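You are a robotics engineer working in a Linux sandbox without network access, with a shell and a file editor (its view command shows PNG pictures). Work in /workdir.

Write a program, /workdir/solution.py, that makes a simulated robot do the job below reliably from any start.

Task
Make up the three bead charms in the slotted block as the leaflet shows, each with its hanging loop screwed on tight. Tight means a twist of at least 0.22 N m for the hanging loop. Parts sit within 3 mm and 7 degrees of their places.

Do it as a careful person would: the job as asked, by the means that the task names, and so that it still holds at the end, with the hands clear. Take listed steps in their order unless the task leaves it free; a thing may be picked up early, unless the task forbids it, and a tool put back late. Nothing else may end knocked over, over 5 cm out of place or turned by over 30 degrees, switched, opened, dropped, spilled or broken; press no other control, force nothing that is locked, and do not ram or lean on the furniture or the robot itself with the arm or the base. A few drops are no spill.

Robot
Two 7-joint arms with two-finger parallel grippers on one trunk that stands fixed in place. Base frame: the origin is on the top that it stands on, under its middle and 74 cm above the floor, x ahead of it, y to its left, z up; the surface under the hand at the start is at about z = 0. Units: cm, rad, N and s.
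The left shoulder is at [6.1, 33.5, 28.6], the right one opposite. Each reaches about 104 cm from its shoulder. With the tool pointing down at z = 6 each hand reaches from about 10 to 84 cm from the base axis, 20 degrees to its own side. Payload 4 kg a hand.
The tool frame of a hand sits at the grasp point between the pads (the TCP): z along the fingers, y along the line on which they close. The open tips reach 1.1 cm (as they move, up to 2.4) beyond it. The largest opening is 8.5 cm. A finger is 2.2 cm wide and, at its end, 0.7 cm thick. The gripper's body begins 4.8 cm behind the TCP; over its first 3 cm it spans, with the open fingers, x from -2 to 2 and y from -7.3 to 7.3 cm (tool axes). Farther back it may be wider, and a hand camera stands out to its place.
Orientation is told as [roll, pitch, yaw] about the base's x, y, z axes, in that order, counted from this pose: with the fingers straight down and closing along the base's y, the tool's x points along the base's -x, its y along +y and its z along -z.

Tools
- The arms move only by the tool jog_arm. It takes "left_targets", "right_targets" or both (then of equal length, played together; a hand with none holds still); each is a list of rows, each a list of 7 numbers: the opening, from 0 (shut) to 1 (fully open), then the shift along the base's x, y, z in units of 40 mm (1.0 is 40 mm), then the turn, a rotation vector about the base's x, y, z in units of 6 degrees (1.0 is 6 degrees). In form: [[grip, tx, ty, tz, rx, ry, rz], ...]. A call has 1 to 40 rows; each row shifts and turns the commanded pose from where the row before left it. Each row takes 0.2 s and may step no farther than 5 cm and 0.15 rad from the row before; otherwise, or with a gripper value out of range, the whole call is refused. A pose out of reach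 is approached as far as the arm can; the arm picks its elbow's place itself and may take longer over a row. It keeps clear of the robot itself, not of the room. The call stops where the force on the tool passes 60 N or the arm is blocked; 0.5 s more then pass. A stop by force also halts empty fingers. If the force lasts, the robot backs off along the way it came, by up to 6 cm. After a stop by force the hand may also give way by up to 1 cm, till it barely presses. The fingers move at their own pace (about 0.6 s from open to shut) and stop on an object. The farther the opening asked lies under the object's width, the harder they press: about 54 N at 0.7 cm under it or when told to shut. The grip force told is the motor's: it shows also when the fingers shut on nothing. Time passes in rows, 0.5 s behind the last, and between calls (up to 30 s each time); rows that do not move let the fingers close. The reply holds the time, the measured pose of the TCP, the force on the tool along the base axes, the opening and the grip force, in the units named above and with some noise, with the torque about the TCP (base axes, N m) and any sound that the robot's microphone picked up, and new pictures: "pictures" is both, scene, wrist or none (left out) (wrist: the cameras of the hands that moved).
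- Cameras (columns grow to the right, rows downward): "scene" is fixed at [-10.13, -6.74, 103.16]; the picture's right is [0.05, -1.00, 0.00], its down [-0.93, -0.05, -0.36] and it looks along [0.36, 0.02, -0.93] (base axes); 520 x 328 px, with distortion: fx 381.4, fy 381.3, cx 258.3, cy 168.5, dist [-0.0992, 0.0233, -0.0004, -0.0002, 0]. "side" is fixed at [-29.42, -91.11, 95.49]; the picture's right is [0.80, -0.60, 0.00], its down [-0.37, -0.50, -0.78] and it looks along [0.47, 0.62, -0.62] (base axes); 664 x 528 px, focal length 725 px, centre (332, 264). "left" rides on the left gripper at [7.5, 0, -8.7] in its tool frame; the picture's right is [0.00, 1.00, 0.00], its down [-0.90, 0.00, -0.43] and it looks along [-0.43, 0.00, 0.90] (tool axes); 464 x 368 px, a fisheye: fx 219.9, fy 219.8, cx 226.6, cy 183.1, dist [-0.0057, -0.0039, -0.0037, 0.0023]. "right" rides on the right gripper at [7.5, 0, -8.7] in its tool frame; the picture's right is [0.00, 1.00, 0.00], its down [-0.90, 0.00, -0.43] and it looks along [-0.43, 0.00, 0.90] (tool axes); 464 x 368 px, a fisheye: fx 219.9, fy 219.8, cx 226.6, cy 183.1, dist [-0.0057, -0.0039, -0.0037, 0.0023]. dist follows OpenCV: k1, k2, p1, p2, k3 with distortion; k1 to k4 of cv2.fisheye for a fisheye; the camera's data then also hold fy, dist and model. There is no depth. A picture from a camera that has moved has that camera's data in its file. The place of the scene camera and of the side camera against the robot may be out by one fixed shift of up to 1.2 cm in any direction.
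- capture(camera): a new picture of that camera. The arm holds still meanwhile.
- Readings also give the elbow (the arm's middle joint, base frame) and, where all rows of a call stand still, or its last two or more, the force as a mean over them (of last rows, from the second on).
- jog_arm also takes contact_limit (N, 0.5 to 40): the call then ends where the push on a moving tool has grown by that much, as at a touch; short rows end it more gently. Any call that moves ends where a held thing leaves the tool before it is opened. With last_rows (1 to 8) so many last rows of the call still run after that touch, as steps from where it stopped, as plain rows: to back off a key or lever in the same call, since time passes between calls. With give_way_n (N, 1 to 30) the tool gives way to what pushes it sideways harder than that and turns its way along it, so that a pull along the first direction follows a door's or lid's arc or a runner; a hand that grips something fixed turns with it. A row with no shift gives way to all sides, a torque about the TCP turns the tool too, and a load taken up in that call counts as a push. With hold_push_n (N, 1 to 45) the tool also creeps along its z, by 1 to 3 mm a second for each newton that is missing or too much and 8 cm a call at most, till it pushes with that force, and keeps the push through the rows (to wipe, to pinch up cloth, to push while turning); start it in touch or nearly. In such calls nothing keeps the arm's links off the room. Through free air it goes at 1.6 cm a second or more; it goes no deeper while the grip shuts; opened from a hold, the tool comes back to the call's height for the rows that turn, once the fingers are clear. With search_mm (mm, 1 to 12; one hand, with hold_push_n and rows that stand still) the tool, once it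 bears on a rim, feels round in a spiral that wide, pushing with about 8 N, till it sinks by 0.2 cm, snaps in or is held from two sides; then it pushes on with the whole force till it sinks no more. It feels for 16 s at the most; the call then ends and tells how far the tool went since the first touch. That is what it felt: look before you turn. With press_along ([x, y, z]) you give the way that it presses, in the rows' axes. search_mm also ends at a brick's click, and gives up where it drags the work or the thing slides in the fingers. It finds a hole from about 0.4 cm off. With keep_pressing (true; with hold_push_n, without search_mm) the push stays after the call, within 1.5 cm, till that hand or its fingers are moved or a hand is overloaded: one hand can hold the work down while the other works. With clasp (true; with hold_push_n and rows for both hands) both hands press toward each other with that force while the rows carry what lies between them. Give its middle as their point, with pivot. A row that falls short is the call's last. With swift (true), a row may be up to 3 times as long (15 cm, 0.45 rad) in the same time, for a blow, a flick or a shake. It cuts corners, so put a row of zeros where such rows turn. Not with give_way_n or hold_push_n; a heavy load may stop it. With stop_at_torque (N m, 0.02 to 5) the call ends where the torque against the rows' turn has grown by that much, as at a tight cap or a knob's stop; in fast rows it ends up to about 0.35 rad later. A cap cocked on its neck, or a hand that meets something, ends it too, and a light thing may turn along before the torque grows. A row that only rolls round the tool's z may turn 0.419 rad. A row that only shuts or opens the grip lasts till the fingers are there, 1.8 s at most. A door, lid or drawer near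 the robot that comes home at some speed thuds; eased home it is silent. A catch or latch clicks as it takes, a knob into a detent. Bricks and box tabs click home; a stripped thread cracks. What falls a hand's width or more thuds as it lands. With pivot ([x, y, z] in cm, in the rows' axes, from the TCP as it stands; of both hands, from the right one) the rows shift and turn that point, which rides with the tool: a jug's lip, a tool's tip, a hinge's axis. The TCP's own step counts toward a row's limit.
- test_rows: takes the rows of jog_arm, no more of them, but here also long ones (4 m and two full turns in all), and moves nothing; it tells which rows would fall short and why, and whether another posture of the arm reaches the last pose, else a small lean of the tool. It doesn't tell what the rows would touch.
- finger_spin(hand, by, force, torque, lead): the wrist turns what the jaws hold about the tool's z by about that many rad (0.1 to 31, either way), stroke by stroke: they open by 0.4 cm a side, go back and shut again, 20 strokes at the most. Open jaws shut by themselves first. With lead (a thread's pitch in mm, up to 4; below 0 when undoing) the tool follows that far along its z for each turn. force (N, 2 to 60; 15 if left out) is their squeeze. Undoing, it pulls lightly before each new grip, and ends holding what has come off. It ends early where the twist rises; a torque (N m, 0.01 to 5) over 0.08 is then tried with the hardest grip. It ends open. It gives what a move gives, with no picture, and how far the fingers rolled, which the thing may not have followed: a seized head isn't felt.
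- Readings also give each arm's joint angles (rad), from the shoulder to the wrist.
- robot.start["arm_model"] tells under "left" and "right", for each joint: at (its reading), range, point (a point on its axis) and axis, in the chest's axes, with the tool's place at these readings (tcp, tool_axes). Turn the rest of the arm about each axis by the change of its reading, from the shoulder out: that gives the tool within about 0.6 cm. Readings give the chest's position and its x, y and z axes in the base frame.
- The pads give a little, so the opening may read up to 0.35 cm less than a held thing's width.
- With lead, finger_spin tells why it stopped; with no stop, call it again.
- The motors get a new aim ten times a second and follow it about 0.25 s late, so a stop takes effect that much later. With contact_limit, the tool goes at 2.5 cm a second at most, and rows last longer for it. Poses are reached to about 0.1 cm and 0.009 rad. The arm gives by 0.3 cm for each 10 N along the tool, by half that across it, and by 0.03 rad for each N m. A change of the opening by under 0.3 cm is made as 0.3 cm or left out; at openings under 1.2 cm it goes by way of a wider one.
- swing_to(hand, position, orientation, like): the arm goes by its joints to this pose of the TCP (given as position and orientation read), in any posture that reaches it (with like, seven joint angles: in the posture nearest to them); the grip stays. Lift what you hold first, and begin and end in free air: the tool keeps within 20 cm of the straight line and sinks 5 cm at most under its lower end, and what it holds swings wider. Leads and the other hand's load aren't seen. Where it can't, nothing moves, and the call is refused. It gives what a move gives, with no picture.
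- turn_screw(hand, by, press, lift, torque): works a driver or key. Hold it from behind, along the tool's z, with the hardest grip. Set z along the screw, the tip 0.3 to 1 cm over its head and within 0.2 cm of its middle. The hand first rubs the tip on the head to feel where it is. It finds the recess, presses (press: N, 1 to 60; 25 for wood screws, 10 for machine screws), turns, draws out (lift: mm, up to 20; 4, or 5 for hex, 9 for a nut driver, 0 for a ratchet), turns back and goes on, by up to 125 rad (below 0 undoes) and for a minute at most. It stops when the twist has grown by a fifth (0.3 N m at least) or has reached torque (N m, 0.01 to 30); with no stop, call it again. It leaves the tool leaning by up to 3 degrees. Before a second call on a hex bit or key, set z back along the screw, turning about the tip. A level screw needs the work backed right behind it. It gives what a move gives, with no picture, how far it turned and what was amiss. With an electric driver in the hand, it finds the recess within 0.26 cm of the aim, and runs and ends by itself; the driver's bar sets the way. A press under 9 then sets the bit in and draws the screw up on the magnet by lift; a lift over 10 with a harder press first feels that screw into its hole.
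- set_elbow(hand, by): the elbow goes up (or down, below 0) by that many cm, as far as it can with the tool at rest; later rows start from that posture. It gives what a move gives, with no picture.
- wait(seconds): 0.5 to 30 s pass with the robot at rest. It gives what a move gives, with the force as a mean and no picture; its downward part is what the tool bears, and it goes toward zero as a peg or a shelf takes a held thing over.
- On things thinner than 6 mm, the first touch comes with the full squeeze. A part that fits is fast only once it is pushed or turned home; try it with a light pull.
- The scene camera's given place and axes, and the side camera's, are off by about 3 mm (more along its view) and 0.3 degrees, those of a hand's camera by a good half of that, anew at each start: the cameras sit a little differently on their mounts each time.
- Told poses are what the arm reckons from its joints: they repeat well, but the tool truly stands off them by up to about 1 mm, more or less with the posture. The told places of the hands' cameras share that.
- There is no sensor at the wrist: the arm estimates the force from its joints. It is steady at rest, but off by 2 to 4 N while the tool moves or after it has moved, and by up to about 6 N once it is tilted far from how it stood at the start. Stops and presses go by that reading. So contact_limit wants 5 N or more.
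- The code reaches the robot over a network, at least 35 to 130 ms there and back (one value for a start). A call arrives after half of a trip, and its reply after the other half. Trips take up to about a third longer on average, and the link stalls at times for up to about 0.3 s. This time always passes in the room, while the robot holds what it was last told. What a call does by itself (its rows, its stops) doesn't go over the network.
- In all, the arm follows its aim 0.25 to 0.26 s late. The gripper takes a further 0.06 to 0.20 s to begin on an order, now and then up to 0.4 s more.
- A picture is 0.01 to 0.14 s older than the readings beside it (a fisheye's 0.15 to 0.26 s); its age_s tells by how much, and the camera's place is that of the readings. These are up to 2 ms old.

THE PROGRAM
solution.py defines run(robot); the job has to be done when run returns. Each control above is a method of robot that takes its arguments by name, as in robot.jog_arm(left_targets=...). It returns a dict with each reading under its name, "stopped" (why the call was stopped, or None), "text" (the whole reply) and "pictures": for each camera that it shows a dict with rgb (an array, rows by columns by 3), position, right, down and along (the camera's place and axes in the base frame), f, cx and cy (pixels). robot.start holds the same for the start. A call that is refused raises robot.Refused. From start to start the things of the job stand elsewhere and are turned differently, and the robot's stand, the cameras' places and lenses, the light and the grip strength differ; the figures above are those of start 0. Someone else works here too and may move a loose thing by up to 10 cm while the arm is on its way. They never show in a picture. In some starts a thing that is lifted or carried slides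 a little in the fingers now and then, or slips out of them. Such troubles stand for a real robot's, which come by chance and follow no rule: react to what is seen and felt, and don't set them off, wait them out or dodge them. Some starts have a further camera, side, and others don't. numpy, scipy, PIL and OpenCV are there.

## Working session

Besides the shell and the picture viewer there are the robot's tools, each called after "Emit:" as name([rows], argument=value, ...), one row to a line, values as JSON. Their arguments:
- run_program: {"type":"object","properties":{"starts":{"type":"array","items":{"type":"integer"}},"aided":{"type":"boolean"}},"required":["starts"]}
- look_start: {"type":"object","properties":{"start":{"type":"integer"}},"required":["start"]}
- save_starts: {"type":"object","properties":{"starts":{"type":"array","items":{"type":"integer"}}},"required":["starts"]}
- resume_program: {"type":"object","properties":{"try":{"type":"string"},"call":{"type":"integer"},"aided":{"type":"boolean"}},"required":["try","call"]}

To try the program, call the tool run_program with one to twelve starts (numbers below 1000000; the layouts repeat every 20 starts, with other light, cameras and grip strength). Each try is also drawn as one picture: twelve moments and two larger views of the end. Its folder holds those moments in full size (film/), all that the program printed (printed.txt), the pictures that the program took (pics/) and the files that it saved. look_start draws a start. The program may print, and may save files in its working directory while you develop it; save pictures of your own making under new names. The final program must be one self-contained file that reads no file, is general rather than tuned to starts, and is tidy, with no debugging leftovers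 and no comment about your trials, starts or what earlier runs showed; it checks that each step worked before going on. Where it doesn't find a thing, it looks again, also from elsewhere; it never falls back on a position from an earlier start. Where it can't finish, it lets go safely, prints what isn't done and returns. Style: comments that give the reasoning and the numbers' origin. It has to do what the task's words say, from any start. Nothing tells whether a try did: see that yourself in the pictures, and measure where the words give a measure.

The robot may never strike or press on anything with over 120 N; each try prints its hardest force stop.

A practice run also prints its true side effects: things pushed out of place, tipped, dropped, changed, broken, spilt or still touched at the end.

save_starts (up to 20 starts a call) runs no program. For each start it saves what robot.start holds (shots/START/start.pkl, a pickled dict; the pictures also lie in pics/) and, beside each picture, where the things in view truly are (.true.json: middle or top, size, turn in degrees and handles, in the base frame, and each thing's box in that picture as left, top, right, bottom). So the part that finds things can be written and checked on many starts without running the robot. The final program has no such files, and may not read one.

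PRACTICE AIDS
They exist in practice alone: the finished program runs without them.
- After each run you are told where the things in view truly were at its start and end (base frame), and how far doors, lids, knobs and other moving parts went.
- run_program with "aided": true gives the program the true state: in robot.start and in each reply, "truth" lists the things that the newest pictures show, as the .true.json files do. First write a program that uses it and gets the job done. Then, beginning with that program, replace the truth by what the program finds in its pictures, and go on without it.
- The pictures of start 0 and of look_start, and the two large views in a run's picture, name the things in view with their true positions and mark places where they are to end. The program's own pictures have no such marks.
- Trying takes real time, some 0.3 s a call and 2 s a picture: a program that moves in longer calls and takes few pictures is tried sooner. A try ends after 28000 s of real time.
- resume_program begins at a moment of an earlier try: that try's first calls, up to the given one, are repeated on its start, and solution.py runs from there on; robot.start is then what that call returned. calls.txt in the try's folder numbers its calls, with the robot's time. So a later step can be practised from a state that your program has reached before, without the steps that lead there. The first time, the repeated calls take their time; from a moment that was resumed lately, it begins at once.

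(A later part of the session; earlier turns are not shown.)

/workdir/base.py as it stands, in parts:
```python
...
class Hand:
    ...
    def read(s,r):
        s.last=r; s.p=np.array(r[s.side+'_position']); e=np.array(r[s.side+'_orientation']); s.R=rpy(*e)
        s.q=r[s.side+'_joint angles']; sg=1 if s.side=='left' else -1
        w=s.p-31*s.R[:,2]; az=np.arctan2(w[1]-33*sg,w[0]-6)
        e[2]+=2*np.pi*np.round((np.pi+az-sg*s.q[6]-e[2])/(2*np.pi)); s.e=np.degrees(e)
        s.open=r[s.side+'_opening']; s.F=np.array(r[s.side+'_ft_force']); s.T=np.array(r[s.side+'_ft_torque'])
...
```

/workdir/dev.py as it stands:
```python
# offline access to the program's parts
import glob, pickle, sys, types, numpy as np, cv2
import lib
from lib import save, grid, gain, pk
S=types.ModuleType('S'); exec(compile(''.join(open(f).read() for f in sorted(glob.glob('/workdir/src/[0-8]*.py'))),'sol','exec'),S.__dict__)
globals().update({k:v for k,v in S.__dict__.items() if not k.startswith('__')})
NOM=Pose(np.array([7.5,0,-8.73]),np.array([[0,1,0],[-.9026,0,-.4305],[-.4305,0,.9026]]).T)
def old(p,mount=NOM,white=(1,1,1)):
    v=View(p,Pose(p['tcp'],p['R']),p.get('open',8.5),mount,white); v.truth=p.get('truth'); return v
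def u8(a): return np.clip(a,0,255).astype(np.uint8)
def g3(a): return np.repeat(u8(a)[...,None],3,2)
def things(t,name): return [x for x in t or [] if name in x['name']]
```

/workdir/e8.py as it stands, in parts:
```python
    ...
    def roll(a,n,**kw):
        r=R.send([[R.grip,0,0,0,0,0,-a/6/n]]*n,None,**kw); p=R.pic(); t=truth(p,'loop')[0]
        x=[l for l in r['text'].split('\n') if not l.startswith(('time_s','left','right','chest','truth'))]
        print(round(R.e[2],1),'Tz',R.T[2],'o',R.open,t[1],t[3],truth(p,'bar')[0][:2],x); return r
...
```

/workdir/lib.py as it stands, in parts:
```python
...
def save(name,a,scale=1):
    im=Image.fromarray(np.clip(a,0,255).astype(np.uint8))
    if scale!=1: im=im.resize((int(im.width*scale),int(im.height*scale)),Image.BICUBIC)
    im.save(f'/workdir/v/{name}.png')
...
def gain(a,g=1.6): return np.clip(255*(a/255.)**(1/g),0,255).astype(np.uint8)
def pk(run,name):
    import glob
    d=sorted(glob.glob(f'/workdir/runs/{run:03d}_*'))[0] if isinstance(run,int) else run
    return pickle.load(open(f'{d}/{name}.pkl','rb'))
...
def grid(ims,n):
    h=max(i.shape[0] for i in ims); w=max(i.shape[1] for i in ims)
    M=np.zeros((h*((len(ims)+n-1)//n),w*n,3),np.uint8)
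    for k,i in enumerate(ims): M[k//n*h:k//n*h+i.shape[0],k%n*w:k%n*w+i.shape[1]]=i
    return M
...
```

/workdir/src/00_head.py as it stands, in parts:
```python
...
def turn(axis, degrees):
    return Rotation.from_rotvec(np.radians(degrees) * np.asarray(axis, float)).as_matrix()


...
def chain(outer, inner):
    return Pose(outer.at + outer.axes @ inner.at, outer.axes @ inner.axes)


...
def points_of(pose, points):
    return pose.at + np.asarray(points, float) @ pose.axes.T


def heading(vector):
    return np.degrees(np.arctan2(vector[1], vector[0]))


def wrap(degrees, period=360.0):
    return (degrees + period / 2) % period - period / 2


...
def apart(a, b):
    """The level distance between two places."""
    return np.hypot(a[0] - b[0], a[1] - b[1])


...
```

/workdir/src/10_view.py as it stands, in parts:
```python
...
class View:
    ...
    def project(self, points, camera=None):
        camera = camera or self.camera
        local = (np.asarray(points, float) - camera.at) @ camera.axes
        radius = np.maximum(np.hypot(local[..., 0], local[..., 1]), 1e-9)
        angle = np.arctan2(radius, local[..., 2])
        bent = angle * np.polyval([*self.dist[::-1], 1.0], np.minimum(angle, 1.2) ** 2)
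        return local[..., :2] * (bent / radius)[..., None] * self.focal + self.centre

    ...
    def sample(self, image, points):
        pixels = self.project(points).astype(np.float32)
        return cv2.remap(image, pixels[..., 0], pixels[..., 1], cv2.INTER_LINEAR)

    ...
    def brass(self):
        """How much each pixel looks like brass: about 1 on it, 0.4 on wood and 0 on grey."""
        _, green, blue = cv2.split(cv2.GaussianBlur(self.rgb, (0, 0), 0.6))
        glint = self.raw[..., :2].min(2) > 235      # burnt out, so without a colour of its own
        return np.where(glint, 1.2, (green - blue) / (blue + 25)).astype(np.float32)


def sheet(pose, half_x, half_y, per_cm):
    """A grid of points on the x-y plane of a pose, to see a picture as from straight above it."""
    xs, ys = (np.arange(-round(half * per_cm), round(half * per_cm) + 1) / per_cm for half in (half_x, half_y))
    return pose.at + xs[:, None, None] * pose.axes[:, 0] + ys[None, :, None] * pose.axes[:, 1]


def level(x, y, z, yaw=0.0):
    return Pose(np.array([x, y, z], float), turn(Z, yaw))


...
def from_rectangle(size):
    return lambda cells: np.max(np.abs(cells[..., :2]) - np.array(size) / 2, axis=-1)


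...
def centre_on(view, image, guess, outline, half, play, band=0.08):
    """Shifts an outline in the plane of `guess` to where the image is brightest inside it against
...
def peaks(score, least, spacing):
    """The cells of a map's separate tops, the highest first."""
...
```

View /workdir/v/m.png

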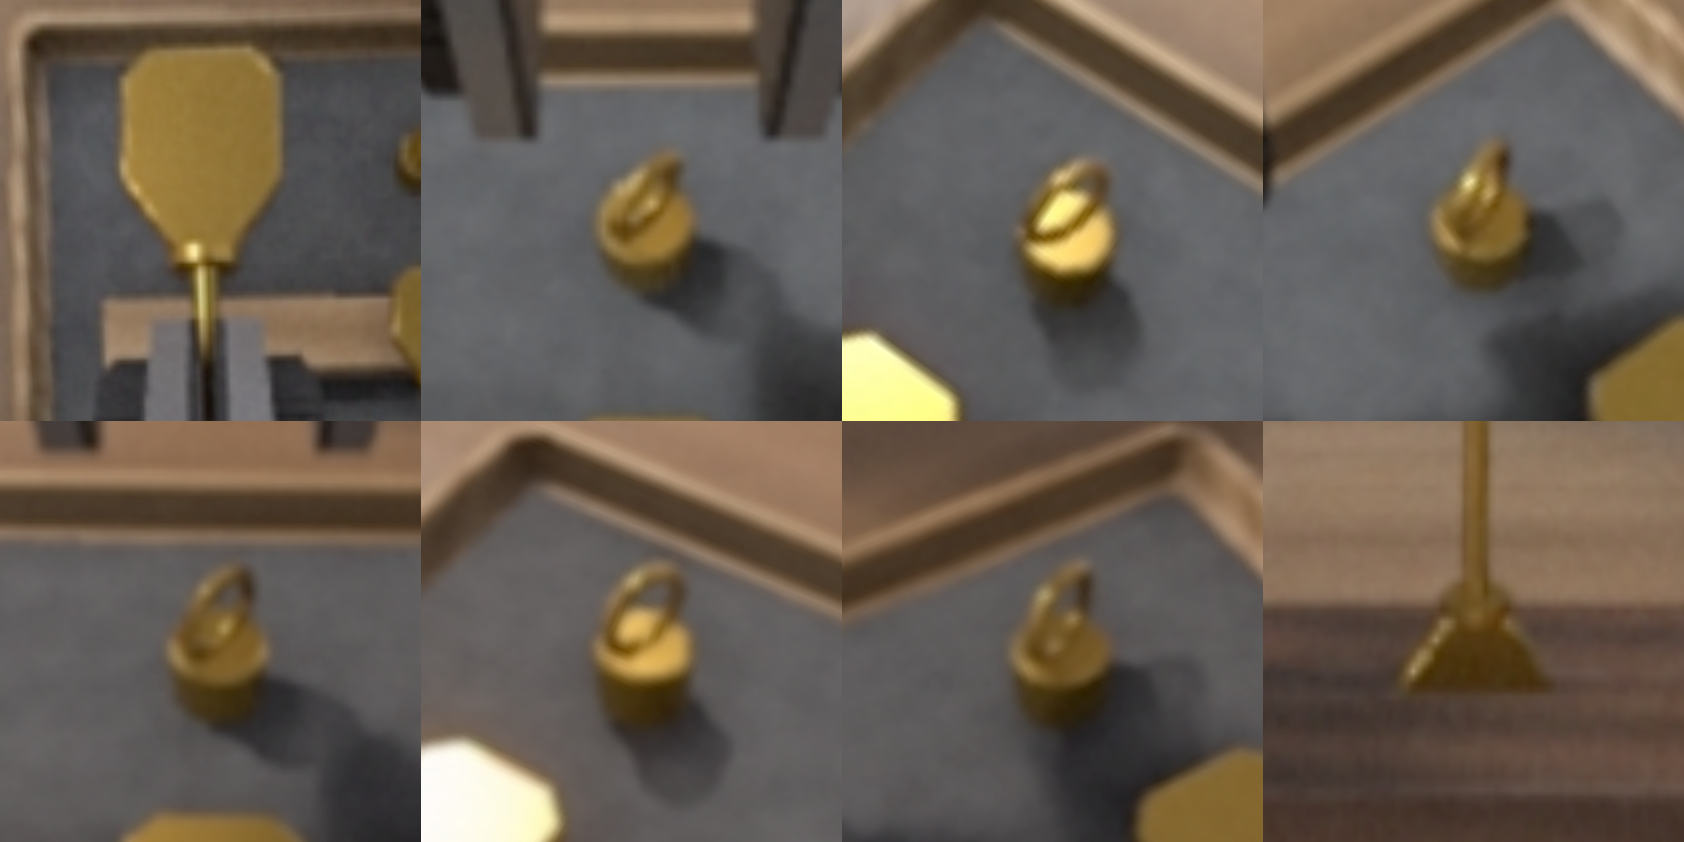

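```bash
cd /workdir; cat > src/20_block.py <<'EOF'
# ---------------------------------------------------------------- finding the block

# What is measured on the block: its three white labels and its three dark slots.
MARKS = ([((LABEL_X, y, LABEL_Z), LABEL_SIZE, 1) for y in SLOT_Y]
         + [((0.0, y, BLOCK_TOP), SLOT_SIZE, -1) for y in SLOT_Y])


def spot_block(view):
    """Rough poses for the block in a wide view, the likeliest first: three bright patches in a
    row, with a dark strip (the wood) beside them."""
    per_cm, found = 6, []
    shade = np.log(view.grey() + 10)
    for yaw in range(-40, 41, 4):
        plane = level(*view.hand.at[:2], LABEL_Z, yaw)
        cells = sheet(plane, 30, 40, per_cm)
        image = view.sample(shade, cells)
        seen = cv2.erode(view.sample(view.clear, cells), np.ones((11, 11)))
        patch = cv2.blur(image, (11, 7))

        def shifted(values, x, y):
            return np.roll(values, (-round(x * per_cm), -round(y * per_cm)), (0, 1))

        beside = [shifted(patch, x, y) for x, y in ((0, 2.2), (0, -2.2), (2.2, 0), (2.2, 2), (2.2, -2), (5, 0))]
        label = np.where(seen > 0.99, patch - np.max(beside, axis=0), 0)
        score = np.min([shifted(label, LABEL_X, y) for y in SLOT_Y], axis=0)
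        i, j = np.unravel_index(score.argmax(), score.shape)
        found.append((score[i, j], level(*cells[i, j, :2], 0, yaw)))
    poses = []
    for score, pose in sorted(found, key=lambda item: -item[0]):
        if score > 0.2 and all(apart(pose.at, other.at) > 4 for other in poses):
            poses.append(pose)
    return poses


def measure_marks(view, block, play):
    """The picture places of those marks that are in sight, by their number in MARKS."""
    grey, pixels = view.grey(), {}
    for number, (place, size, sign) in enumerate(MARKS):
        guess = Pose(points_of(block, place), block.axes)
        at, contrast = centre_on(view, sign * grey, guess, from_rectangle(size), np.array(size) / 2, play)
        if contrast > 0.12 * view.sample(grey, sheet(guess, 1.2, 1.4, 5)).mean():
            pixels[number] = view.project(at)
    return pixels


def adjust(sightings, block, mount, mount_known):
    """Fits the block's pose, and unless it is known the camera's mount, to the marks measured in
    several views. Views at different yaws tell the two apart. Returns both and the misfit in pixels."""
    marks = np.array([place for place, _, _ in MARKS])
    # A camera sits within about 0.17 cm and 0.003 rad of its told place; the arm's height is good to 0.06 cm.
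    spread = np.array([5, 5, 0.06, 20] + [0.17] * 3 + [0.003] * 3) * np.where(np.arange(10) > 3, not mount_known, 1)

    def unpack(values):
        step = values * spread
        return (Pose(block.at * (1, 1, 0) + step[:3], turn(Z, step[3]) @ block.axes),
                Pose(mount.at + step[4:7], Rotation.from_rotvec(step[7:]).as_matrix() @ mount.axes))

    def misses(values):
        pose, camera = unpack(values)
        return np.concatenate([view.project(points_of(pose, marks[number]), chain(view.hand, camera)) - pixel
                               for view, pixels in sightings for number, pixel in pixels.items()])

    values = least_squares(lambda v: np.r_[misses(v) / 0.5, v], np.zeros(10), loss='soft_l1', f_scale=2).x
    return (*unpack(values), 1.5 * np.median(np.abs(misses(values))))


EOF
cat > src/30_brass.py <<'EOF'
# ---------------------------------------------------------------- finding the brass parts

def drum(radius, low, high, sides=12):
    turns = np.linspace(0, 2 * np.pi, sides, endpoint=False)
    return np.array([(radius * np.cos(t), radius * np.sin(t), z) for t in turns for z in (low, high)])


def rod_shape(low, high):
    """In short lengths, as the fisheye bends straight lines."""
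    cuts = np.linspace(low, high, int(np.ceil((high - low) / 2)) + 1)
    return [drum(ROD_RADIUS, a, b) for a, b in zip(cuts, cuts[1:])]


def ring_shape(radius=0.69, wire=0.15):
    def section(t):
        return [((radius + wire * np.cos(u)) * np.cos(t), wire * np.sin(u),
                 RING_MIDDLE + (radius + wire * np.cos(u)) * np.sin(t)) for u in np.arange(6) * np.pi / 3]
    turns = np.linspace(0, 2 * np.pi, 13)
    return [np.array(section(a) + section(b)) for a, b in zip(turns, turns[1:])]


# A shape is a list of convex pieces, each given by its corners. The loop's ring lies in its x-z plane.
PADDLE_SHAPE = [np.array([(x, side * y, z) for x in (-0.22, 0.22) for side in (-1, 1)
                          for y, z in ((0.7, 0), (1.1, 0.4), (1.1, 1.85), (0.45, 2.8))]),
                drum(0.45, 2.8, COLLAR_TOP)]
BAR_SHAPE = PADDLE_SHAPE + rod_shape(COLLAR_TOP, BAR_LENGTH)
LOOP_SHAPE = [drum(BARREL_RADIUS, 0, BARREL_HEIGHT, 16)] + ring_shape()


class Window:
    """The part of a view around a brass part, to compare with the part's outline at a trial pose."""
    FINE = 3        # outlines are drawn this many times finer than the picture

    def __init__(self, view, shape, pose, margin, hidden=()):
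        self.view = view
        pixels = view.project(points_of(pose, np.vstack(shape)))
        limit = np.array(view.clear.shape[::-1])
        self.low = np.clip(pixels.min(0) - margin, 0, limit - 2).astype(int)
        self.high = np.clip(pixels.max(0) + margin, self.low + 2, limit).astype(int)
        part = np.s_[self.low[1]:self.high[1], self.low[0]:self.high[0]]
        self.brass, self.clear = view.brass()[part], view.clear[part]
        if hidden:
            self.clear = self.clear * (self.draw(hidden, level(0, 0, 0)) < 0.01)

    def draw(self, shape, pose):
        size = self.high - self.low
        canvas = np.zeros((size[1] * self.FINE, size[0] * self.FINE), np.uint8)
        pixels = self.view.project(points_of(pose, np.vstack(shape))) - self.low
        corners = np.round(((pixels + 0.5) * self.FINE - 0.5) * 16).astype(np.int32)
        for piece in np.split(corners, np.cumsum([len(piece) for piece in shape])[:-1]):
            cv2.fillConvexPoly(canvas, cv2.convexHull(piece), 255, cv2.LINE_AA, 4)
        return cv2.resize(canvas, tuple(int(n) for n in size), interpolation=cv2.INTER_AREA) / np.float32(255)

    def expect(self, shape, pose, blur):
        """Takes the brass's level from inside the outline and the ground's from around it."""
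        inside = self.draw(shape, pose)
        around = self.clear * (cv2.GaussianBlur(inside, (0, 0), blur) < 0.06)
        self.ground = (cv2.GaussianBlur(np.minimum(self.brass, 0.7) * around, (0, 0), 2 + blur)
                       / (cv2.GaussianBlur(around, (0, 0), 2 + blur) + 1e-6))
        body = self.brass[(inside > 0.9) & (self.clear > 0)]
        self.level = max(0.7, np.median(body)) if body.size else 1.0
        self.seen = cv2.GaussianBlur(np.minimum(self.brass, 1.1 * self.level) * self.clear, (0, 0), blur - 0.9)
        self.blur = blur

    def model(self, shape, pose):
        cover = cv2.GaussianBlur(self.draw(shape, pose), (0, 0), 0.9)
        return cover, (self.ground + cover * (self.level - self.ground)) * self.clear

    def misses(self, shape, pose):
        return (cv2.GaussianBlur(self.model(shape, pose)[1], (0, 0), self.blur - 0.9) - self.seen).ravel()

    def tally(self, shape, pose):
        """The misfit near the outline, and what it would be with no part there."""
        cover, model = self.model(shape, pose)
        near = cv2.dilate(cover, np.ones((7, 7))) > 0.3
        return np.array([((image - self.seen)[near] ** 2).sum() for image in (model, self.ground * self.clear)])


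def nudged(pose, middle, step):
    """The pose after a shift (cm) and a turn (degrees) about its own axes through `middle`."""
    axes = pose.axes @ Rotation.from_rotvec(np.radians(step[3:])).as_matrix()
    return Pose(points_of(pose, middle + step[:3]) - axes @ middle, axes)


def fit_shape(views, shape, pose, middle, spread, blurs=(3.0, 1.8, 1.2), hidden=()):
    """Moves a shape till its outline matches the brass in the views, from blurred to sharp.
    `spread` is how far it may be off along and about its own axes (0: not at all).
    Returns the pose and how much of the brass there the shape explains (about 0.9 if it is right)."""
    middle, spread = np.array(middle, float), np.array(spread, float)
    free, step = np.flatnonzero(spread), np.zeros(6)
    probes = np.diag([0.04] * 3 + [np.degrees(0.04 / np.abs(np.vstack(shape) - middle).max())] * 2 + [3.0])
    windows = [Window(view, shape, pose, 24, hidden) for view in views]

    def misses(trial):
        # Neighbouring pixels err together, hence the low weight against `spread`.
        placed = nudged(pose, middle, trial)
        return np.concatenate([window.misses(shape, placed) for window in windows] + [0.5 * trial[free] / spread[free]])

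    for blur in blurs:
        for _ in range(4):
            for window in windows:
                window.expect(shape, nudged(pose, middle, step), blur)
            slopes = np.array([(misses(step + probes[k]) - misses(step - probes[k])) / 2 for k in free])
            change = np.linalg.solve(slopes @ slopes.T, -slopes @ misses(step))
            step[free] += np.clip(change, -8, 8) * probes[free, free]
            if np.abs(change).max() < 0.1 * blur:
                break
    pose = nudged(pose, middle, step)
    left, whole = sum(window.tally(shape, pose) for window in windows)
    return pose, 1 - left / max(whole, 1e-6)


def lying(at, yaw):
    """The pose of a bar or loop that lies level with its z along `yaw` and its x down."""
    return Pose(np.asarray(at, float), turn(Z, yaw) @ turn(Y, 90))


def spot_brass(view, z):
    """Rough poses of the bars, and places of other small brass things, that lie at about height z."""
    per_cm, plane = 8, level(*view.hand.at[:2], z)
    cells = sheet(plane, 28, 32, per_cm)
    brass = view.sample(view.brass() * view.clear, cells)
    radius = np.linalg.norm(sheet(level(0, 0, 0), 2.4, 2.4, per_cm), axis=-1)
    core, rim = (np.float32(mask / mask.sum()) for mask in (radius < 0.6, (radius > 1.8) & (radius < 2.4)))
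    blobs = cv2.filter2D(brass, -1, core) - cv2.filter2D(brass, -1, rim)
    turns = np.radians(np.arange(0, 360, 1.5))
    along = np.stack([np.cos(turns), np.sin(turns)], -1)[:, None]
    across = along[..., ::-1] * (-1, 1)
    bars, others = [], []
    for i, j in peaks(blobs, 0.35, 2.2 * per_cm):
        def strip(side):
            spots = np.float32((i, j) + per_cm * (along * np.arange(2.2, 9, 0.2)[:, None] + across * side))
            return cv2.remap(brass, spots[..., 1], spots[..., 0], cv2.INTER_LINEAR)

        # A bar shows as a thin ridge of brass that runs away from its paddle.
        sides = np.arange(-0.45, 0.46, 0.15)
        ridges = np.array([np.percentile(strip(s) - np.maximum(strip(s - 0.6), strip(s + 0.6)), 35, axis=1)
                           for s in sides])
        side, way = np.unravel_index(ridges.argmax(), ridges.shape)
        if ridges.max() > 0.13:
            end = cells[i, j] + np.r_[sides[side] * across[way, 0] - 1.3 * along[way, 0], 0]
            bars.append(lying(end, np.degrees(turns[way])))
        else:
            others.append(cells[i, j])
    return bars, others


def fit_standing_loop(views, at):
    """The ring's direction is not known, so the fit starts from four."""
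    fits = [fit_shape(views, LOOP_SHAPE, level(*at, yaw), (0, 0, 1), (0.5, 0.5, 0, 0, 0, 40))
            for yaw in (0, 45, 90, 135)]
    return max(fits, key=lambda fit: fit[1])


EOF
cat > t7.py <<'EOF'
from dev import *
import time
CAL={}
def cal(s,h):
    d=f'runs/013_start{s}'
    B=spot_block(old(pk(d,h+'s')))
    if not B: B=spot_block(old(pk(d,'Ls')))
    V=[old(pk(d,f'{h}b{k}')) for k in range(4)]
    sg=[(v,measure_marks(v,B[0],1.0)) for v in V]
    b,m,e=adjust(sg,B[0],NOM,False)
    print(s,h,[(x.at.round(1).tolist(),round(heading(x.axes[:,0]))) for x in B],[len(x[1]) for x in sg],b.at.round(2),round(heading(b.axes[:,0]),2),(m.at-NOM.at).round(2),round(e,2))
    return m
def show(v,shape,pose):
    w=Window(v,shape,pose,14); a=gain(v.raw[w.low[1]:w.high[1],w.low[0]:w.high[0]],1.4); k=max(1,int(300/max(a.shape)))
    a=cv2.resize(a,None,fx=k,fy=k,interpolation=cv2.INTER_CUBIC); m=cv2.resize(w.draw(shape,pose),None,fx=k,fy=k,interpolation=cv2.INTER_CUBIC)>.5
    c,_=cv2.findContours(m.astype(np.uint8),cv2.RETR_LIST,cv2.CHAIN_APPROX_NONE); cv2.drawContours(a,c,-1,(255,0,0),1); return a
if __name__=='__main__':
  ims=[]
  for s in (3,4,5,8):
    d=f'runs/013_start{s}'
    t=time.time(); m=cal(s,'L'); CAL[s,'L']=m; CAL[s,'R']=cal(s,'R'); print('t',time.time()-t)
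    print('true',[(x['centre'],x['yaw']) for x in things(pk(d,'Lt')['truth'],'bar')+things(pk(d,'Lloop')['truth'],'loop')])
    for n in ('Ls','Lt'):
        v=old(pk(d,n),m); t=time.time(); bars,oth=spot_brass(v,2.2)
        print(n,[(points_of(b,(0,0,5.5)).round(1).tolist(),round(heading(b.axes[:,2]))) for b in bars],[o[:2].round(1).tolist() for o in oth],round(time.time()-t,1))
    for b in bars:
        for n in ('Lt','Lbar'):
            v=old(pk(d,n),m); t=time.time(); p,q=fit_shape([v],BAR_SHAPE,b,(0,0,4),(0,.5,.5,5,0,0))
            print('  ',n,points_of(p,(0,0,5.5)).round(2),round(heading(p.axes[:,2]),1),round(q,2),round(time.time()-t,1))
    ims.append(show(v,BAR_SHAPE,p))
    v=old(pk(d,'Lloop'),m)
    for o in oth:
        t=time.time(); p,q=fit_standing_loop([v],[*o[:2],.5]); print('   loop',p.at.round(2),round(wrap(heading(p.axes[:,0]),180)),round(q,2),round(time.time()-t,1)); ims.append(show(v,LOOP_SHAPE,p))
  save('m',grid(ims,6)); pickle.dump({k:tuple(v) for k,v in CAL.items()},open('cal013.pkl','wb'))
EOF
python3 t7.py
```

```text
3 L [([37.7, 1.4, 0.0], 0)] [6, 6, 6, 6] [37.64  1.03 -0.15] 0.06 [ 0.06  0.2  -0.04] 0.41
3 R [([37.8, 1.1, 0.0], 0)] [6, 6, 6, 6] [3.775e+01 1.000e+00 1.000e-02] 0.07 [-0.1  -0.   -0.04] 0.22
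t 1.142357349395752
true [([39.4, 32.9, 2.2], -90.0), ([39.4, 27.0, 2.2], -90.0), ([39.4, 21.2, 2.2], -90.0), ([30.7, 32.8, 1.9], -65.0)]
Ls [([39.5, 21.2, 2.2], 0), ([39.7, 27.0, 2.2], 0), ([39.5, 32.9, 2.2], 0), ([39.1, 32.9, 2.2], -179), ([39.1, 27.0, 2.2], 180), ([39.1, 21.1, 2.2], 180)] [[42.3, -17.2], [31.1, 21.0], [31.1, 26.6], [31.1, 32.3], [31.3, -18.1]] 0.1
Lt [([39.4, 21.2, 2.2], 0), ([39.4, 32.8, 2.2], 0), ([39.3, 27.1, 2.2], 0), ([38.1, 32.8, 2.2], 177)] [[30.6, 21.4], [30.6, 32.7], [30.6, 27.0], [42.4, 27.0], [42.4, 21.1]] 0.1
   Lt [39.3  21.21  2.2 ] 0.2 0.91 0.0
   Lbar [39.33 21.14  2.2 ] 0.2 0.97 0.0
   Lt [39.29 32.85  2.2 ] 0.1 0.91 0.0
   Lbar [39.32 32.84  2.2 ] 0.3 0.93 0.0
   Lt [39.29 27.03  2.2 ] 0.1 0.9 0.0
   Lbar [39.37 27.    2.2 ] 0.2 0.94 0.0
   Lt [38.69 32.86  2.2 ] 178.7 -0.56 0.0
   Lbar [38.78 32.92  2.2 ] 177.4 -0.5 0.0
   loop [30.59 21.1   0.5 ] 39 0.88 0.1
   loop [30.63 32.91  0.5 ] -42 0.89 0.1
   loop [30.68 27.02  0.5 ] -24 0.89 0.1
   loop [43.19 27.    0.5 ] 1 0.41 0.1
   loop [42.99 20.78  0.5 ] -89 -0.58 0.1
4 L [([27.7, 11.0, 0.0], 0)] [6, 6, 6, 6] [27.64 11.   -0.03] -0.42 [ 0.07 -0.   -0.19] 0.39
4 R [([27.7, 11.0, 0.0], 0)] [6, 6, 6, 6] [27.67 10.99  0.04] 0.16 [-0.02  0.04 -0.01] 0.46
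t 1.5402204990386963
true [([29.7, 44.0, 2.2], -87.0), ([30.1, 38.2, 2.2], -87.0), ([30.4, 32.4, 2.2], -87.0), ([21.1, 43.5, 1.9], -62.0)]
Ls [([30.6, 32.3, 2.2], 3), ([30.1, 38.2, 2.2], 4), ([30.4, 32.4, 2.2], -176), ([30.0, 38.1, 2.2], -177)] [[32.6, -12.3], [32.2, -7.7], [25.8, 43.7], [22.0, 37.0], [21.6, 42.7], [22.3, 31.3], [21.2, -8.3], [33.8, 44.2]] 0.1
Lt [([30.3, 32.5, 2.2], 3), ([30.2, 38.3, 2.2], 3), ([29.7, 44.2, 2.2], 3)] [[21.8, 32.4], [21.4, 37.9], [21.2, 43.6]] 0.1
   Lt [30.41 32.52  2.2 ] 3.2 0.85 0.0
   Lbar [30.43 32.39  2.2 ] 3.1 0.94 0.0
   Lt [30.11 38.35  2.2 ] 3.0 0.81 0.0
   Lbar [30.19 38.28  2.2 ] 3.4 0.93 0.0
   Lt [29.8  44.21  2.2 ] 3.1 0.85 0.0
   Lbar [29.82 44.12  2.2 ] 3.3 0.88 0.0
   loop [21.62 31.83  0.5 ] 40 0.84 0.1
   loop [21.27 37.74  0.5 ] 2 0.79 0.1
   loop [20.92 43.65  0.5 ] -30 0.78 0.1
5 L [([27.8, 1.4, 0.0], 0)] [6, 6, 6, 6] [27.69  0.99 -0.  ] 0.39 [-0.1   0.1  -0.14] 0.22
5 R [([27.8, 1.6, 0.0], -4)] [6, 6, 4, 6] [27.7   1.    0.06] -0.16 [-0.23  0.28  0.14] 0.26
t 1.0814454555511475
true [([32.9, 32.8, 2.2], -99.0), ([32.0, 27.1, 2.2], -99.0), ([31.0, 21.3, 2.2], -99.0), ([24.4, 34.2, 1.9], -74.0)]
Ls [([31.2, 21.4, 2.2], -9), ([32.1, 27.1, 2.2], -9), ([33.1, 33.0, 2.2], -9), ([32.7, 33.1, 2.2], 172), ([31.8, 27.3, 2.2], 171), ([31.0, 21.5, 2.2], 172)] [[32.3, -16.1], [23.1, 22.5], [24.8, 33.8], [24.0, 28.1], [21.3, -18.1]] 0.1
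Lt [([31.2, 21.2, 2.2], -9), ([33.0, 32.8, 2.2], -9), ([31.9, 27.0, 2.2], -9)] [[23.3, 28.3], [22.4, 22.7], [24.2, 33.9], [35.9, 32.3], [34.1, 20.7], [35.1, 26.5]] 0.1
   Lt [31.07 21.18  2.2 ] -8.7 0.92 0.0
   Lbar [31.05 21.29  2.2 ] -8.9 0.96 0.0
   Lt [32.91 32.77  2.2 ] -9.2 0.93 0.0
   Lbar [32.91 32.89  2.2 ] -8.9 0.9 0.0
   Lt [32.   26.98  2.2 ] -9.1 0.92 0.0
   Lbar [32.02 27.08  2.2 ] -8.9 0.93 0.0
   loop [23.21 28.56  0.5 ] -11 0.86 0.1
   loop [22.27 22.7   0.5 ] 23 0.88 0.1
   loop [24.16 34.41  0.5 ] -53 0.89 0.1
   loop [36.57 32.25  0.5 ] -2 1.0 0.1
   loop [34.5  20.23  0.5 ] -84 -1.03 0.1
   loop [35.83 26.59  0.5 ] 36 0.42 0.1
8 L [([28.0, 11.0, 0.0], 0)] [6, 6, 6, 6] [27.75 11.   -0.07] -0.12 [ 0.   -0.06 -0.  ] 0.28
8 R [([28.0, 11.0, 0.0], 0)] [6, 6, 6, 6] [ 2.766e+01  1.099e+01 -2.000e-02] 0.05 [-0.    0.1  -0.18] 0.38
t 1.5169146060943604
true [([29.7, 40.6, 2.2], -91.0), ([29.6, 34.8, 2.2], -91.0), ([29.5, 28.9, 2.2], -91.0), ([21.0, 40.7, 1.9], -66.0)]
Ls [([29.8, 29.0, 2.2], 0), ([30.0, 34.8, 2.2], -2), ([30.0, 40.5, 2.2], -2), ([29.9, 34.8, 2.2], 180), ([29.7, 29.1, 2.2], -179)] [[33.3, -13.2], [33.9, -8.7], [21.6, 28.8], [21.8, 34.4], [21.9, 40.0], [34.0, 40.5], [26.3, -18.0]] 0.1
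Lt [([29.6, 28.9, 2.2], -2), ([29.7, 34.8, 2.2], -2), ([29.8, 40.6, 2.2], -2)] [[20.7, 29.2], [21.0, 40.6], [20.9, 35.0], [32.9, 40.6], [32.5, 28.7]] 0.1
   Lt [29.46 28.87  2.2 ] -1.1 0.89 0.0
   Lbar [29.56 28.91  2.2 ] -1.2 0.96 0.0
   Lt [29.59 34.72  2.2 ] -1.3 0.9 0.0
   Lbar [29.75 34.77  2.2 ] -1.0 0.94 0.0
   Lt [29.73 40.56  2.2 ] -1.2 0.91 0.0
   Lbar [29.83 40.59  2.2 ] -1.1 0.94 0.0
   loop [20.71 29.05  0.5 ] 32 0.88 0.1
   loop [20.93 40.9   0.5 ] -30 0.86 0.1
   loop [20.84 34.98  0.5 ] -1 0.88 0.1
   loop [33.52 40.95  0.5 ] -80 1.0 0.1
   loop [33.61 28.42  0.5 ] -90 0.22 0.1
```

View /workdir/v/m.png

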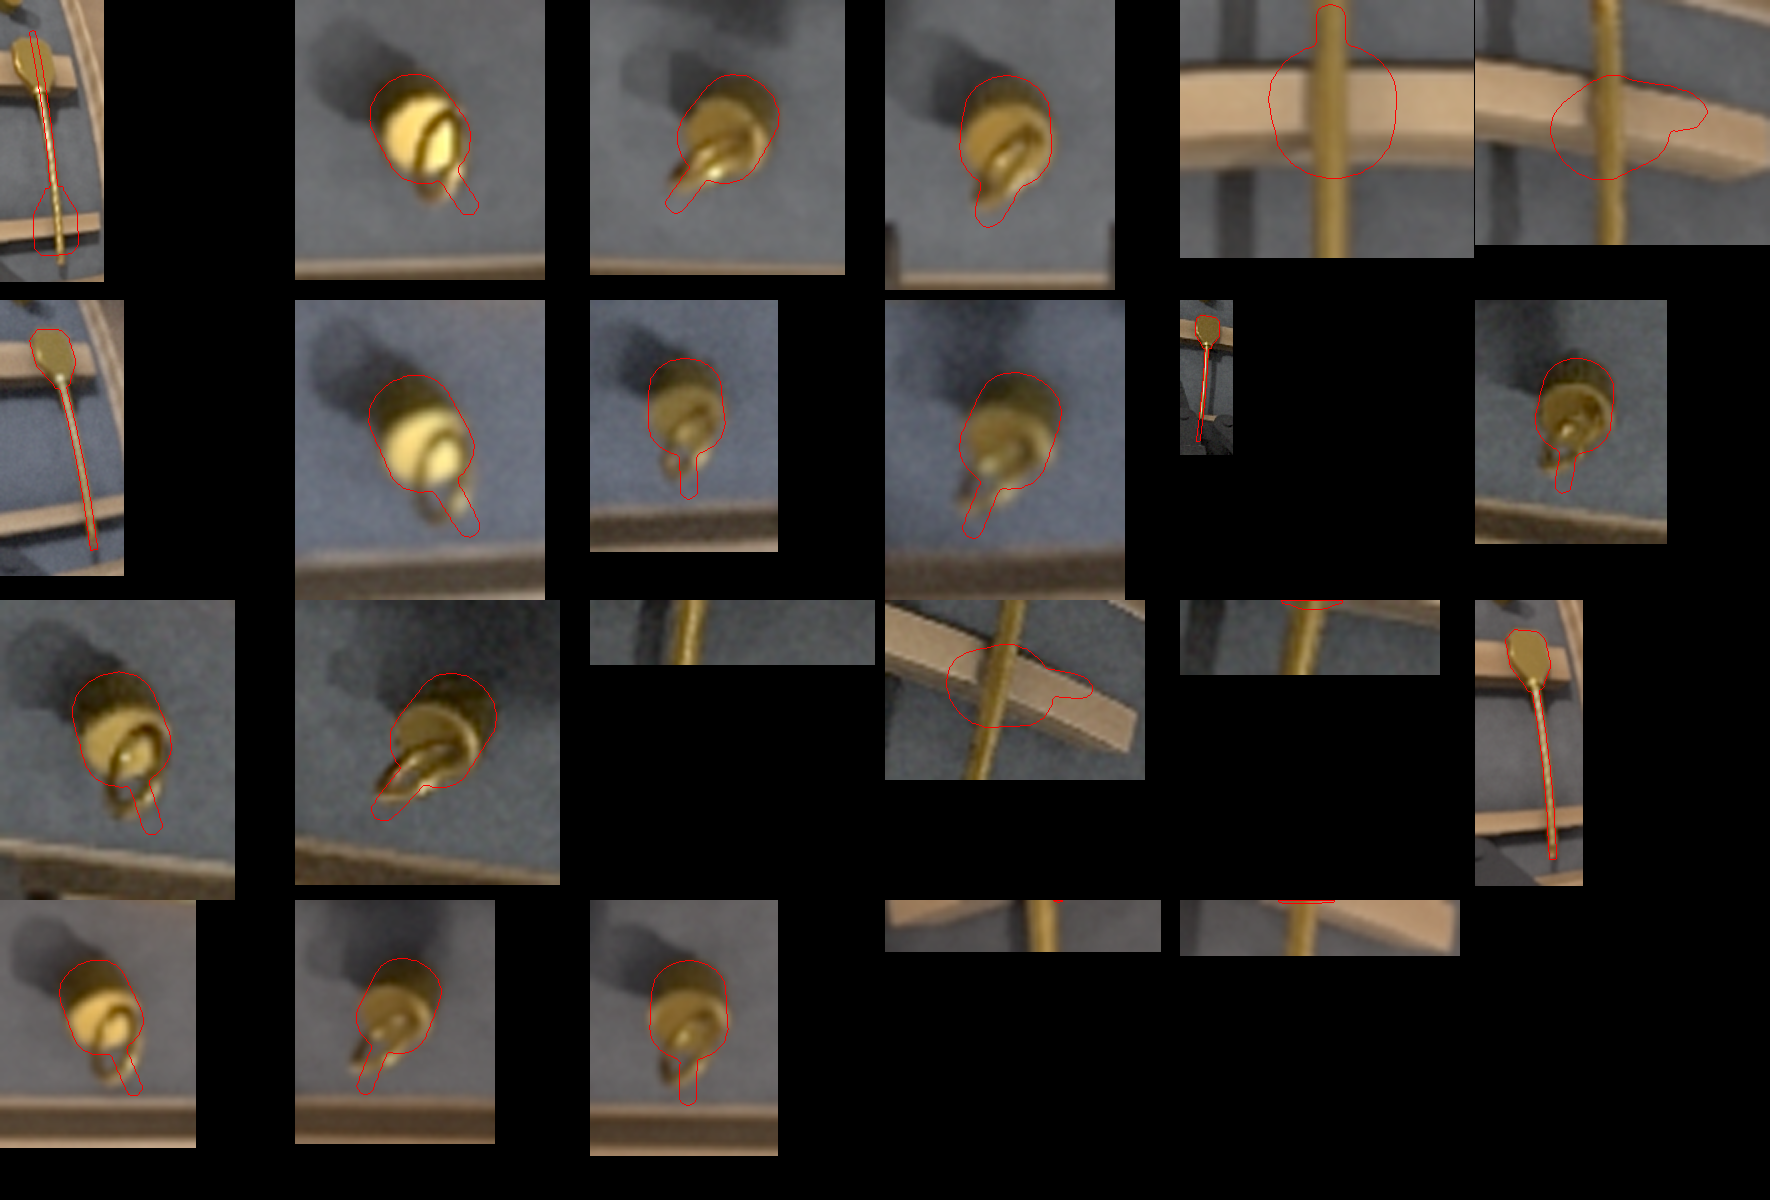

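```bash
cd /workdir; cat > t8.py <<'EOF'
from dev import *
from t7 import show
from scipy.optimize import minimize
CAL={k:Pose(*v) for k,v in pickle.load(open('cal013.pkl','rb')).items()}
D=[]
for s,ty in ((3,0),(4,3),(5,-9),(8,-1)):
    d=f'runs/013_start{s}'; p=pk(d,'Lloop'); v=old(p,CAL[s,'L']); t=things(p['truth'],'loop')[0]
    for k in range(3): D.append((v,level(*(np.array(t['centre'][:2])+(turn(Z,ty)@[0,-5.85*k,0])[:2]),.5,t['yaw']+25*k)))
def shape(x):
    S.RING_MIDDLE=x[2]; return [drum(x[0],0,x[1],16)]+ring_shape(x[3],x[4])
def cost(x,pr=False):
    sh=shape(x); c=0
    for v,p in D:
        q,e=fit_shape([v],sh,p,(0,0,1),(.5,.5,0,0,0,0),blurs=(1.8,1.2)); c+=1-e
        if pr: print((q.at-p.at).round(2),round(e,3))
    return c/len(D)
x0=np.array([.7,1.2,1.9,.65,.13])
r=minimize(cost,x0,method='Nelder-Mead',options=dict(maxfev=150,initial_simplex=np.vstack([x0,x0+np.diag([-.05,-.1,-.1,.06,-.03])])))
print(r.x,r.fun); cost(r.x,True); sh=shape(r.x); ims=[]
for v,p in D:
    F=[fit_shape([v],sh,level(*p.at,y),(0,0,1),(.5,.5,0,0,0,40)) for y in (0,45,90,135)]
    print(round(wrap(heading(p.axes[:,0]),180)),[(round(wrap(heading(q.axes[:,0]),180)),round(e,3)) for q,e in F])
    q=max(F,key=lambda f:f[1])[0]; ims.append(show(v,sh,q)); w=Window(v,sh,q,14); ims.append(cv2.resize(g3(w.brass*130+40),ims[-1].shape[1::-1],interpolation=cv2.INTER_NEAREST))
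save('m',grid(ims,6))
EOF
python3 t8.py
```

```text
[0.64875683 0.95641885 1.68548786 0.61362204 0.05479964] 0.03224242106080055
[-0.16  0.14  0.  ] 0.975
[-0.15  0.07  0.  ] 0.976
[-0.15 -0.06  0.  ] 0.971
[-0.25  0.18  0.  ] 0.952
[-0.2   0.07  0.  ] 0.965
[-0.17 -0.04  0.  ] 0.963
[-0.35  0.28  0.  ] 0.96
[-0.37  0.14  0.  ] 0.975
[-0.37  0.03  0.  ] 0.964
[-0.13  0.24  0.  ] 0.971
[-0.13  0.13  0.  ] 0.974
[-0.16  0.02  0.  ] 0.967
-65 [(-36, np.float32(0.955)), (-62, np.float32(0.976)), (-62, np.float32(0.976)), (-61, np.float32(0.976))]
-40 [(-36, np.float32(0.977)), (64, np.float32(0.936)), (-37, np.float32(0.977)), (-37, np.float32(0.977))]
-15 [(-16, np.float32(0.971)), (37, np.float32(0.959)), (74, np.float32(0.949)), (-17, np.float32(0.971))]
-62 [(-4, np.float32(0.938)), (-4, np.float32(0.939)), (-61, np.float32(0.952)), (-34, np.float32(0.937))]
-37 [(-1, np.float32(0.942)), (30, np.float32(0.938)), (-38, np.float32(0.965)), (-37, np.float32(0.964))]
-12 [(-13, np.float32(0.963)), (60, np.float32(0.947)), (64, np.float32(0.946)), (-13, np.float32(0.964))]
-74 [(-22, np.float32(0.935)), (-75, np.float32(0.96)), (-74, np.float32(0.961)), (-74, np.float32(0.96))]
-49 [(-12, np.float32(0.95)), (15, np.float32(0.934)), (-53, np.float32(0.976)), (-53, np.float32(0.976))]
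-24 [(-27, np.float32(0.965)), (52, np.float32(0.921)), (-48, np.float32(0.931)), (-27, np.float32(0.965))]
-66 [(-8, np.float32(0.946)), (-7, np.float32(0.946)), (-68, np.float32(0.97)), (-66, np.float32(0.97))]
-41 [(-4, np.float32(0.951)), (24, np.float32(0.946)), (-43, np.float32(0.974)), (-42, np.float32(0.974))]
-16 [(-18, np.float32(0.967)), (66, np.float32(0.935)), (68, np.float32(0.935)), (-18, np.float32(0.967))]
```

View /workdir/v/m.png

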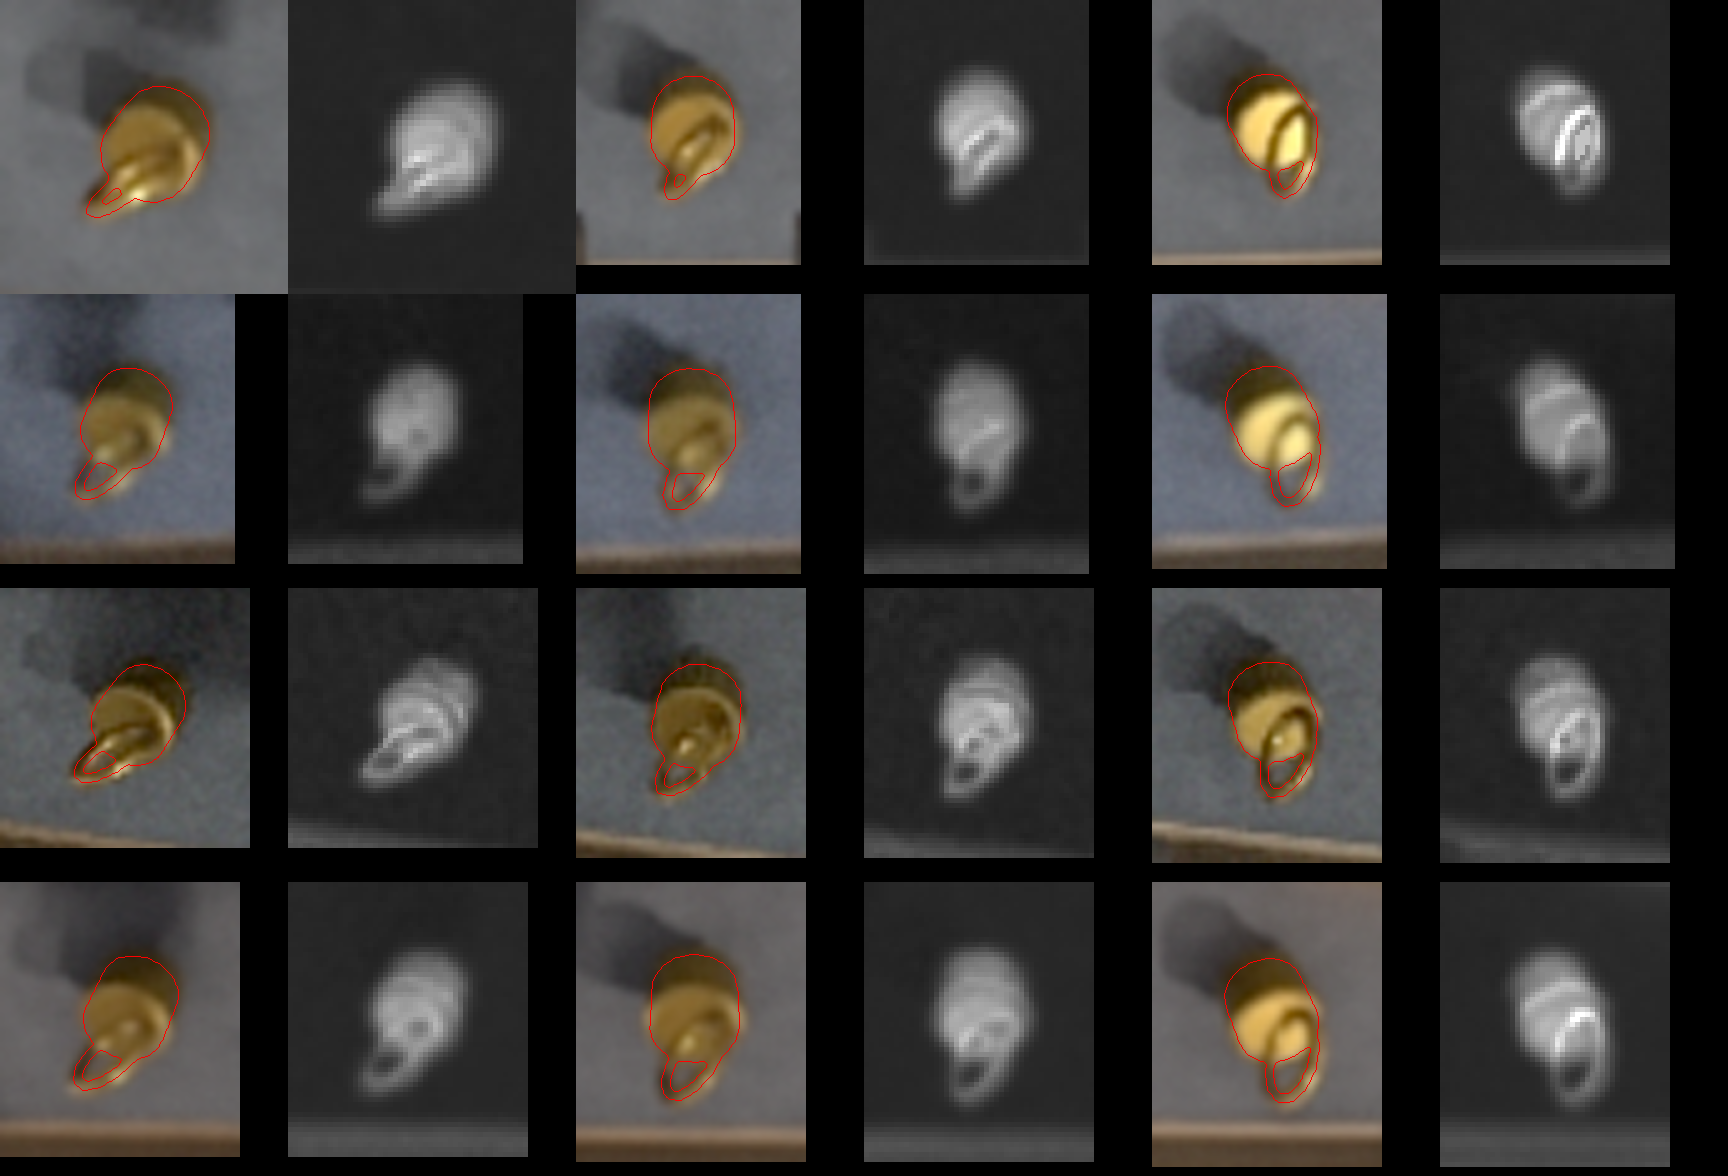

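```bash
cd /workdir; python3 - <<'EOF'
s=open('src/10_view.py').read()
s=s.replace('''about 1 on it, 0.4 on wood and 0 on grey."""''','''about 1 on it, 0.35 on wood and 0 on grey."""''')
s=s.replace("return np.where(glint, 1.2, (green - blue) / (blue + 25)).astype(np.float32)","return np.where(glint, 1.0, 1.7 * (green - blue) / (green + blue + 12)).astype(np.float32)")
open('src/10_view.py','w').write(s)
s=open('src/30_brass.py').read()
s=s.replace("FINE = 3 ","FINE = 4 ").replace("255, cv2.LINE_AA, 4)","255, cv2.LINE_8, 4)").replace("np.minimum(self.brass, 0.7)","np.minimum(self.brass, 0.55)").replace("max(0.7, np.median(body))","max(0.65, np.median(body))")
open('src/30_brass.py','w').write(s)
s=open('t8.py').read()
s=s.replace("    sh=shape(x); c=0","    sh=shape(x); c=0; o=[]").replace("c+=1-e","c+=1-e; o.append(q.at-p.at)").replace("return c/len(D)","return c/len(D)+.5*(np.mean(o,0)[0]+.04)**2")
open('t8.py','w').write(s)
EOF
python3 t8.py
```

```text
[0.64348954 1.14415499 1.82996899 0.61382179 0.06805977] 0.03142999371695627
[-0.08  0.1   0.  ] 0.975
[-0.06  0.07  0.  ] 0.978
[-0.05  0.02  0.  ] 0.972
[-0.15  0.14  0.  ] 0.949
[-0.1   0.08  0.  ] 0.96
[-0.05  0.04  0.  ] 0.951
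[-0.23  0.19  0.  ] 0.971
[-0.26  0.13  0.  ] 0.979
[-0.24  0.09  0.  ] 0.976
[0.   0.17 0.  ] 0.977
[-0.01  0.13  0.  ] 0.982
[-0.02  0.1   0.  ] 0.977
-65 [(3, np.float32(0.939)), (-62, np.float32(0.977)), (-63, np.float32(0.976)), (-61, np.float32(0.976))]
-40 [(-35, np.float32(0.979)), (65, np.float32(0.934)), (-37, np.float32(0.979)), (-36, np.float32(0.979))]
-15 [(-21, np.float32(0.972)), (45, np.float32(0.952)), (-76, np.float32(0.94)), (-22, np.float32(0.971))]
-62 [(-10, np.float32(0.931)), (-2, np.float32(0.932)), (-59, np.float32(0.948)), (-27, np.float32(0.942))]
-37 [(0, np.float32(0.942)), (31, np.float32(0.933)), (-37, np.float32(0.961)), (-36, np.float32(0.961))]
-12 [(-14, np.float32(0.951)), (33, np.float32(0.938)), (67, np.float32(0.928)), (-13, np.float32(0.952))]
-74 [(-22, np.float32(0.945)), (-75, np.float32(0.971)), (-74, np.float32(0.971)), (-72, np.float32(0.971))]
-49 [(-11, np.float32(0.955)), (16, np.float32(0.939)), (-53, np.float32(0.98)), (-52, np.float32(0.98))]
-24 [(-27, np.float32(0.977)), (65, np.float32(0.935)), (72, np.float32(0.93)), (-28, np.float32(0.978))]
-66 [(-8, np.float32(0.954)), (-7, np.float32(0.953)), (-67, np.float32(0.977)), (-65, np.float32(0.977))]
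-41 [(-2, np.float32(0.962)), (29, np.float32(0.949)), (-43, np.float32(0.981)), (-43, np.float32(0.981))]
-16 [(-18, np.float32(0.978)), (70, np.float32(0.946)), (73, np.float32(0.945)), (-18, np.float32(0.978))]
```

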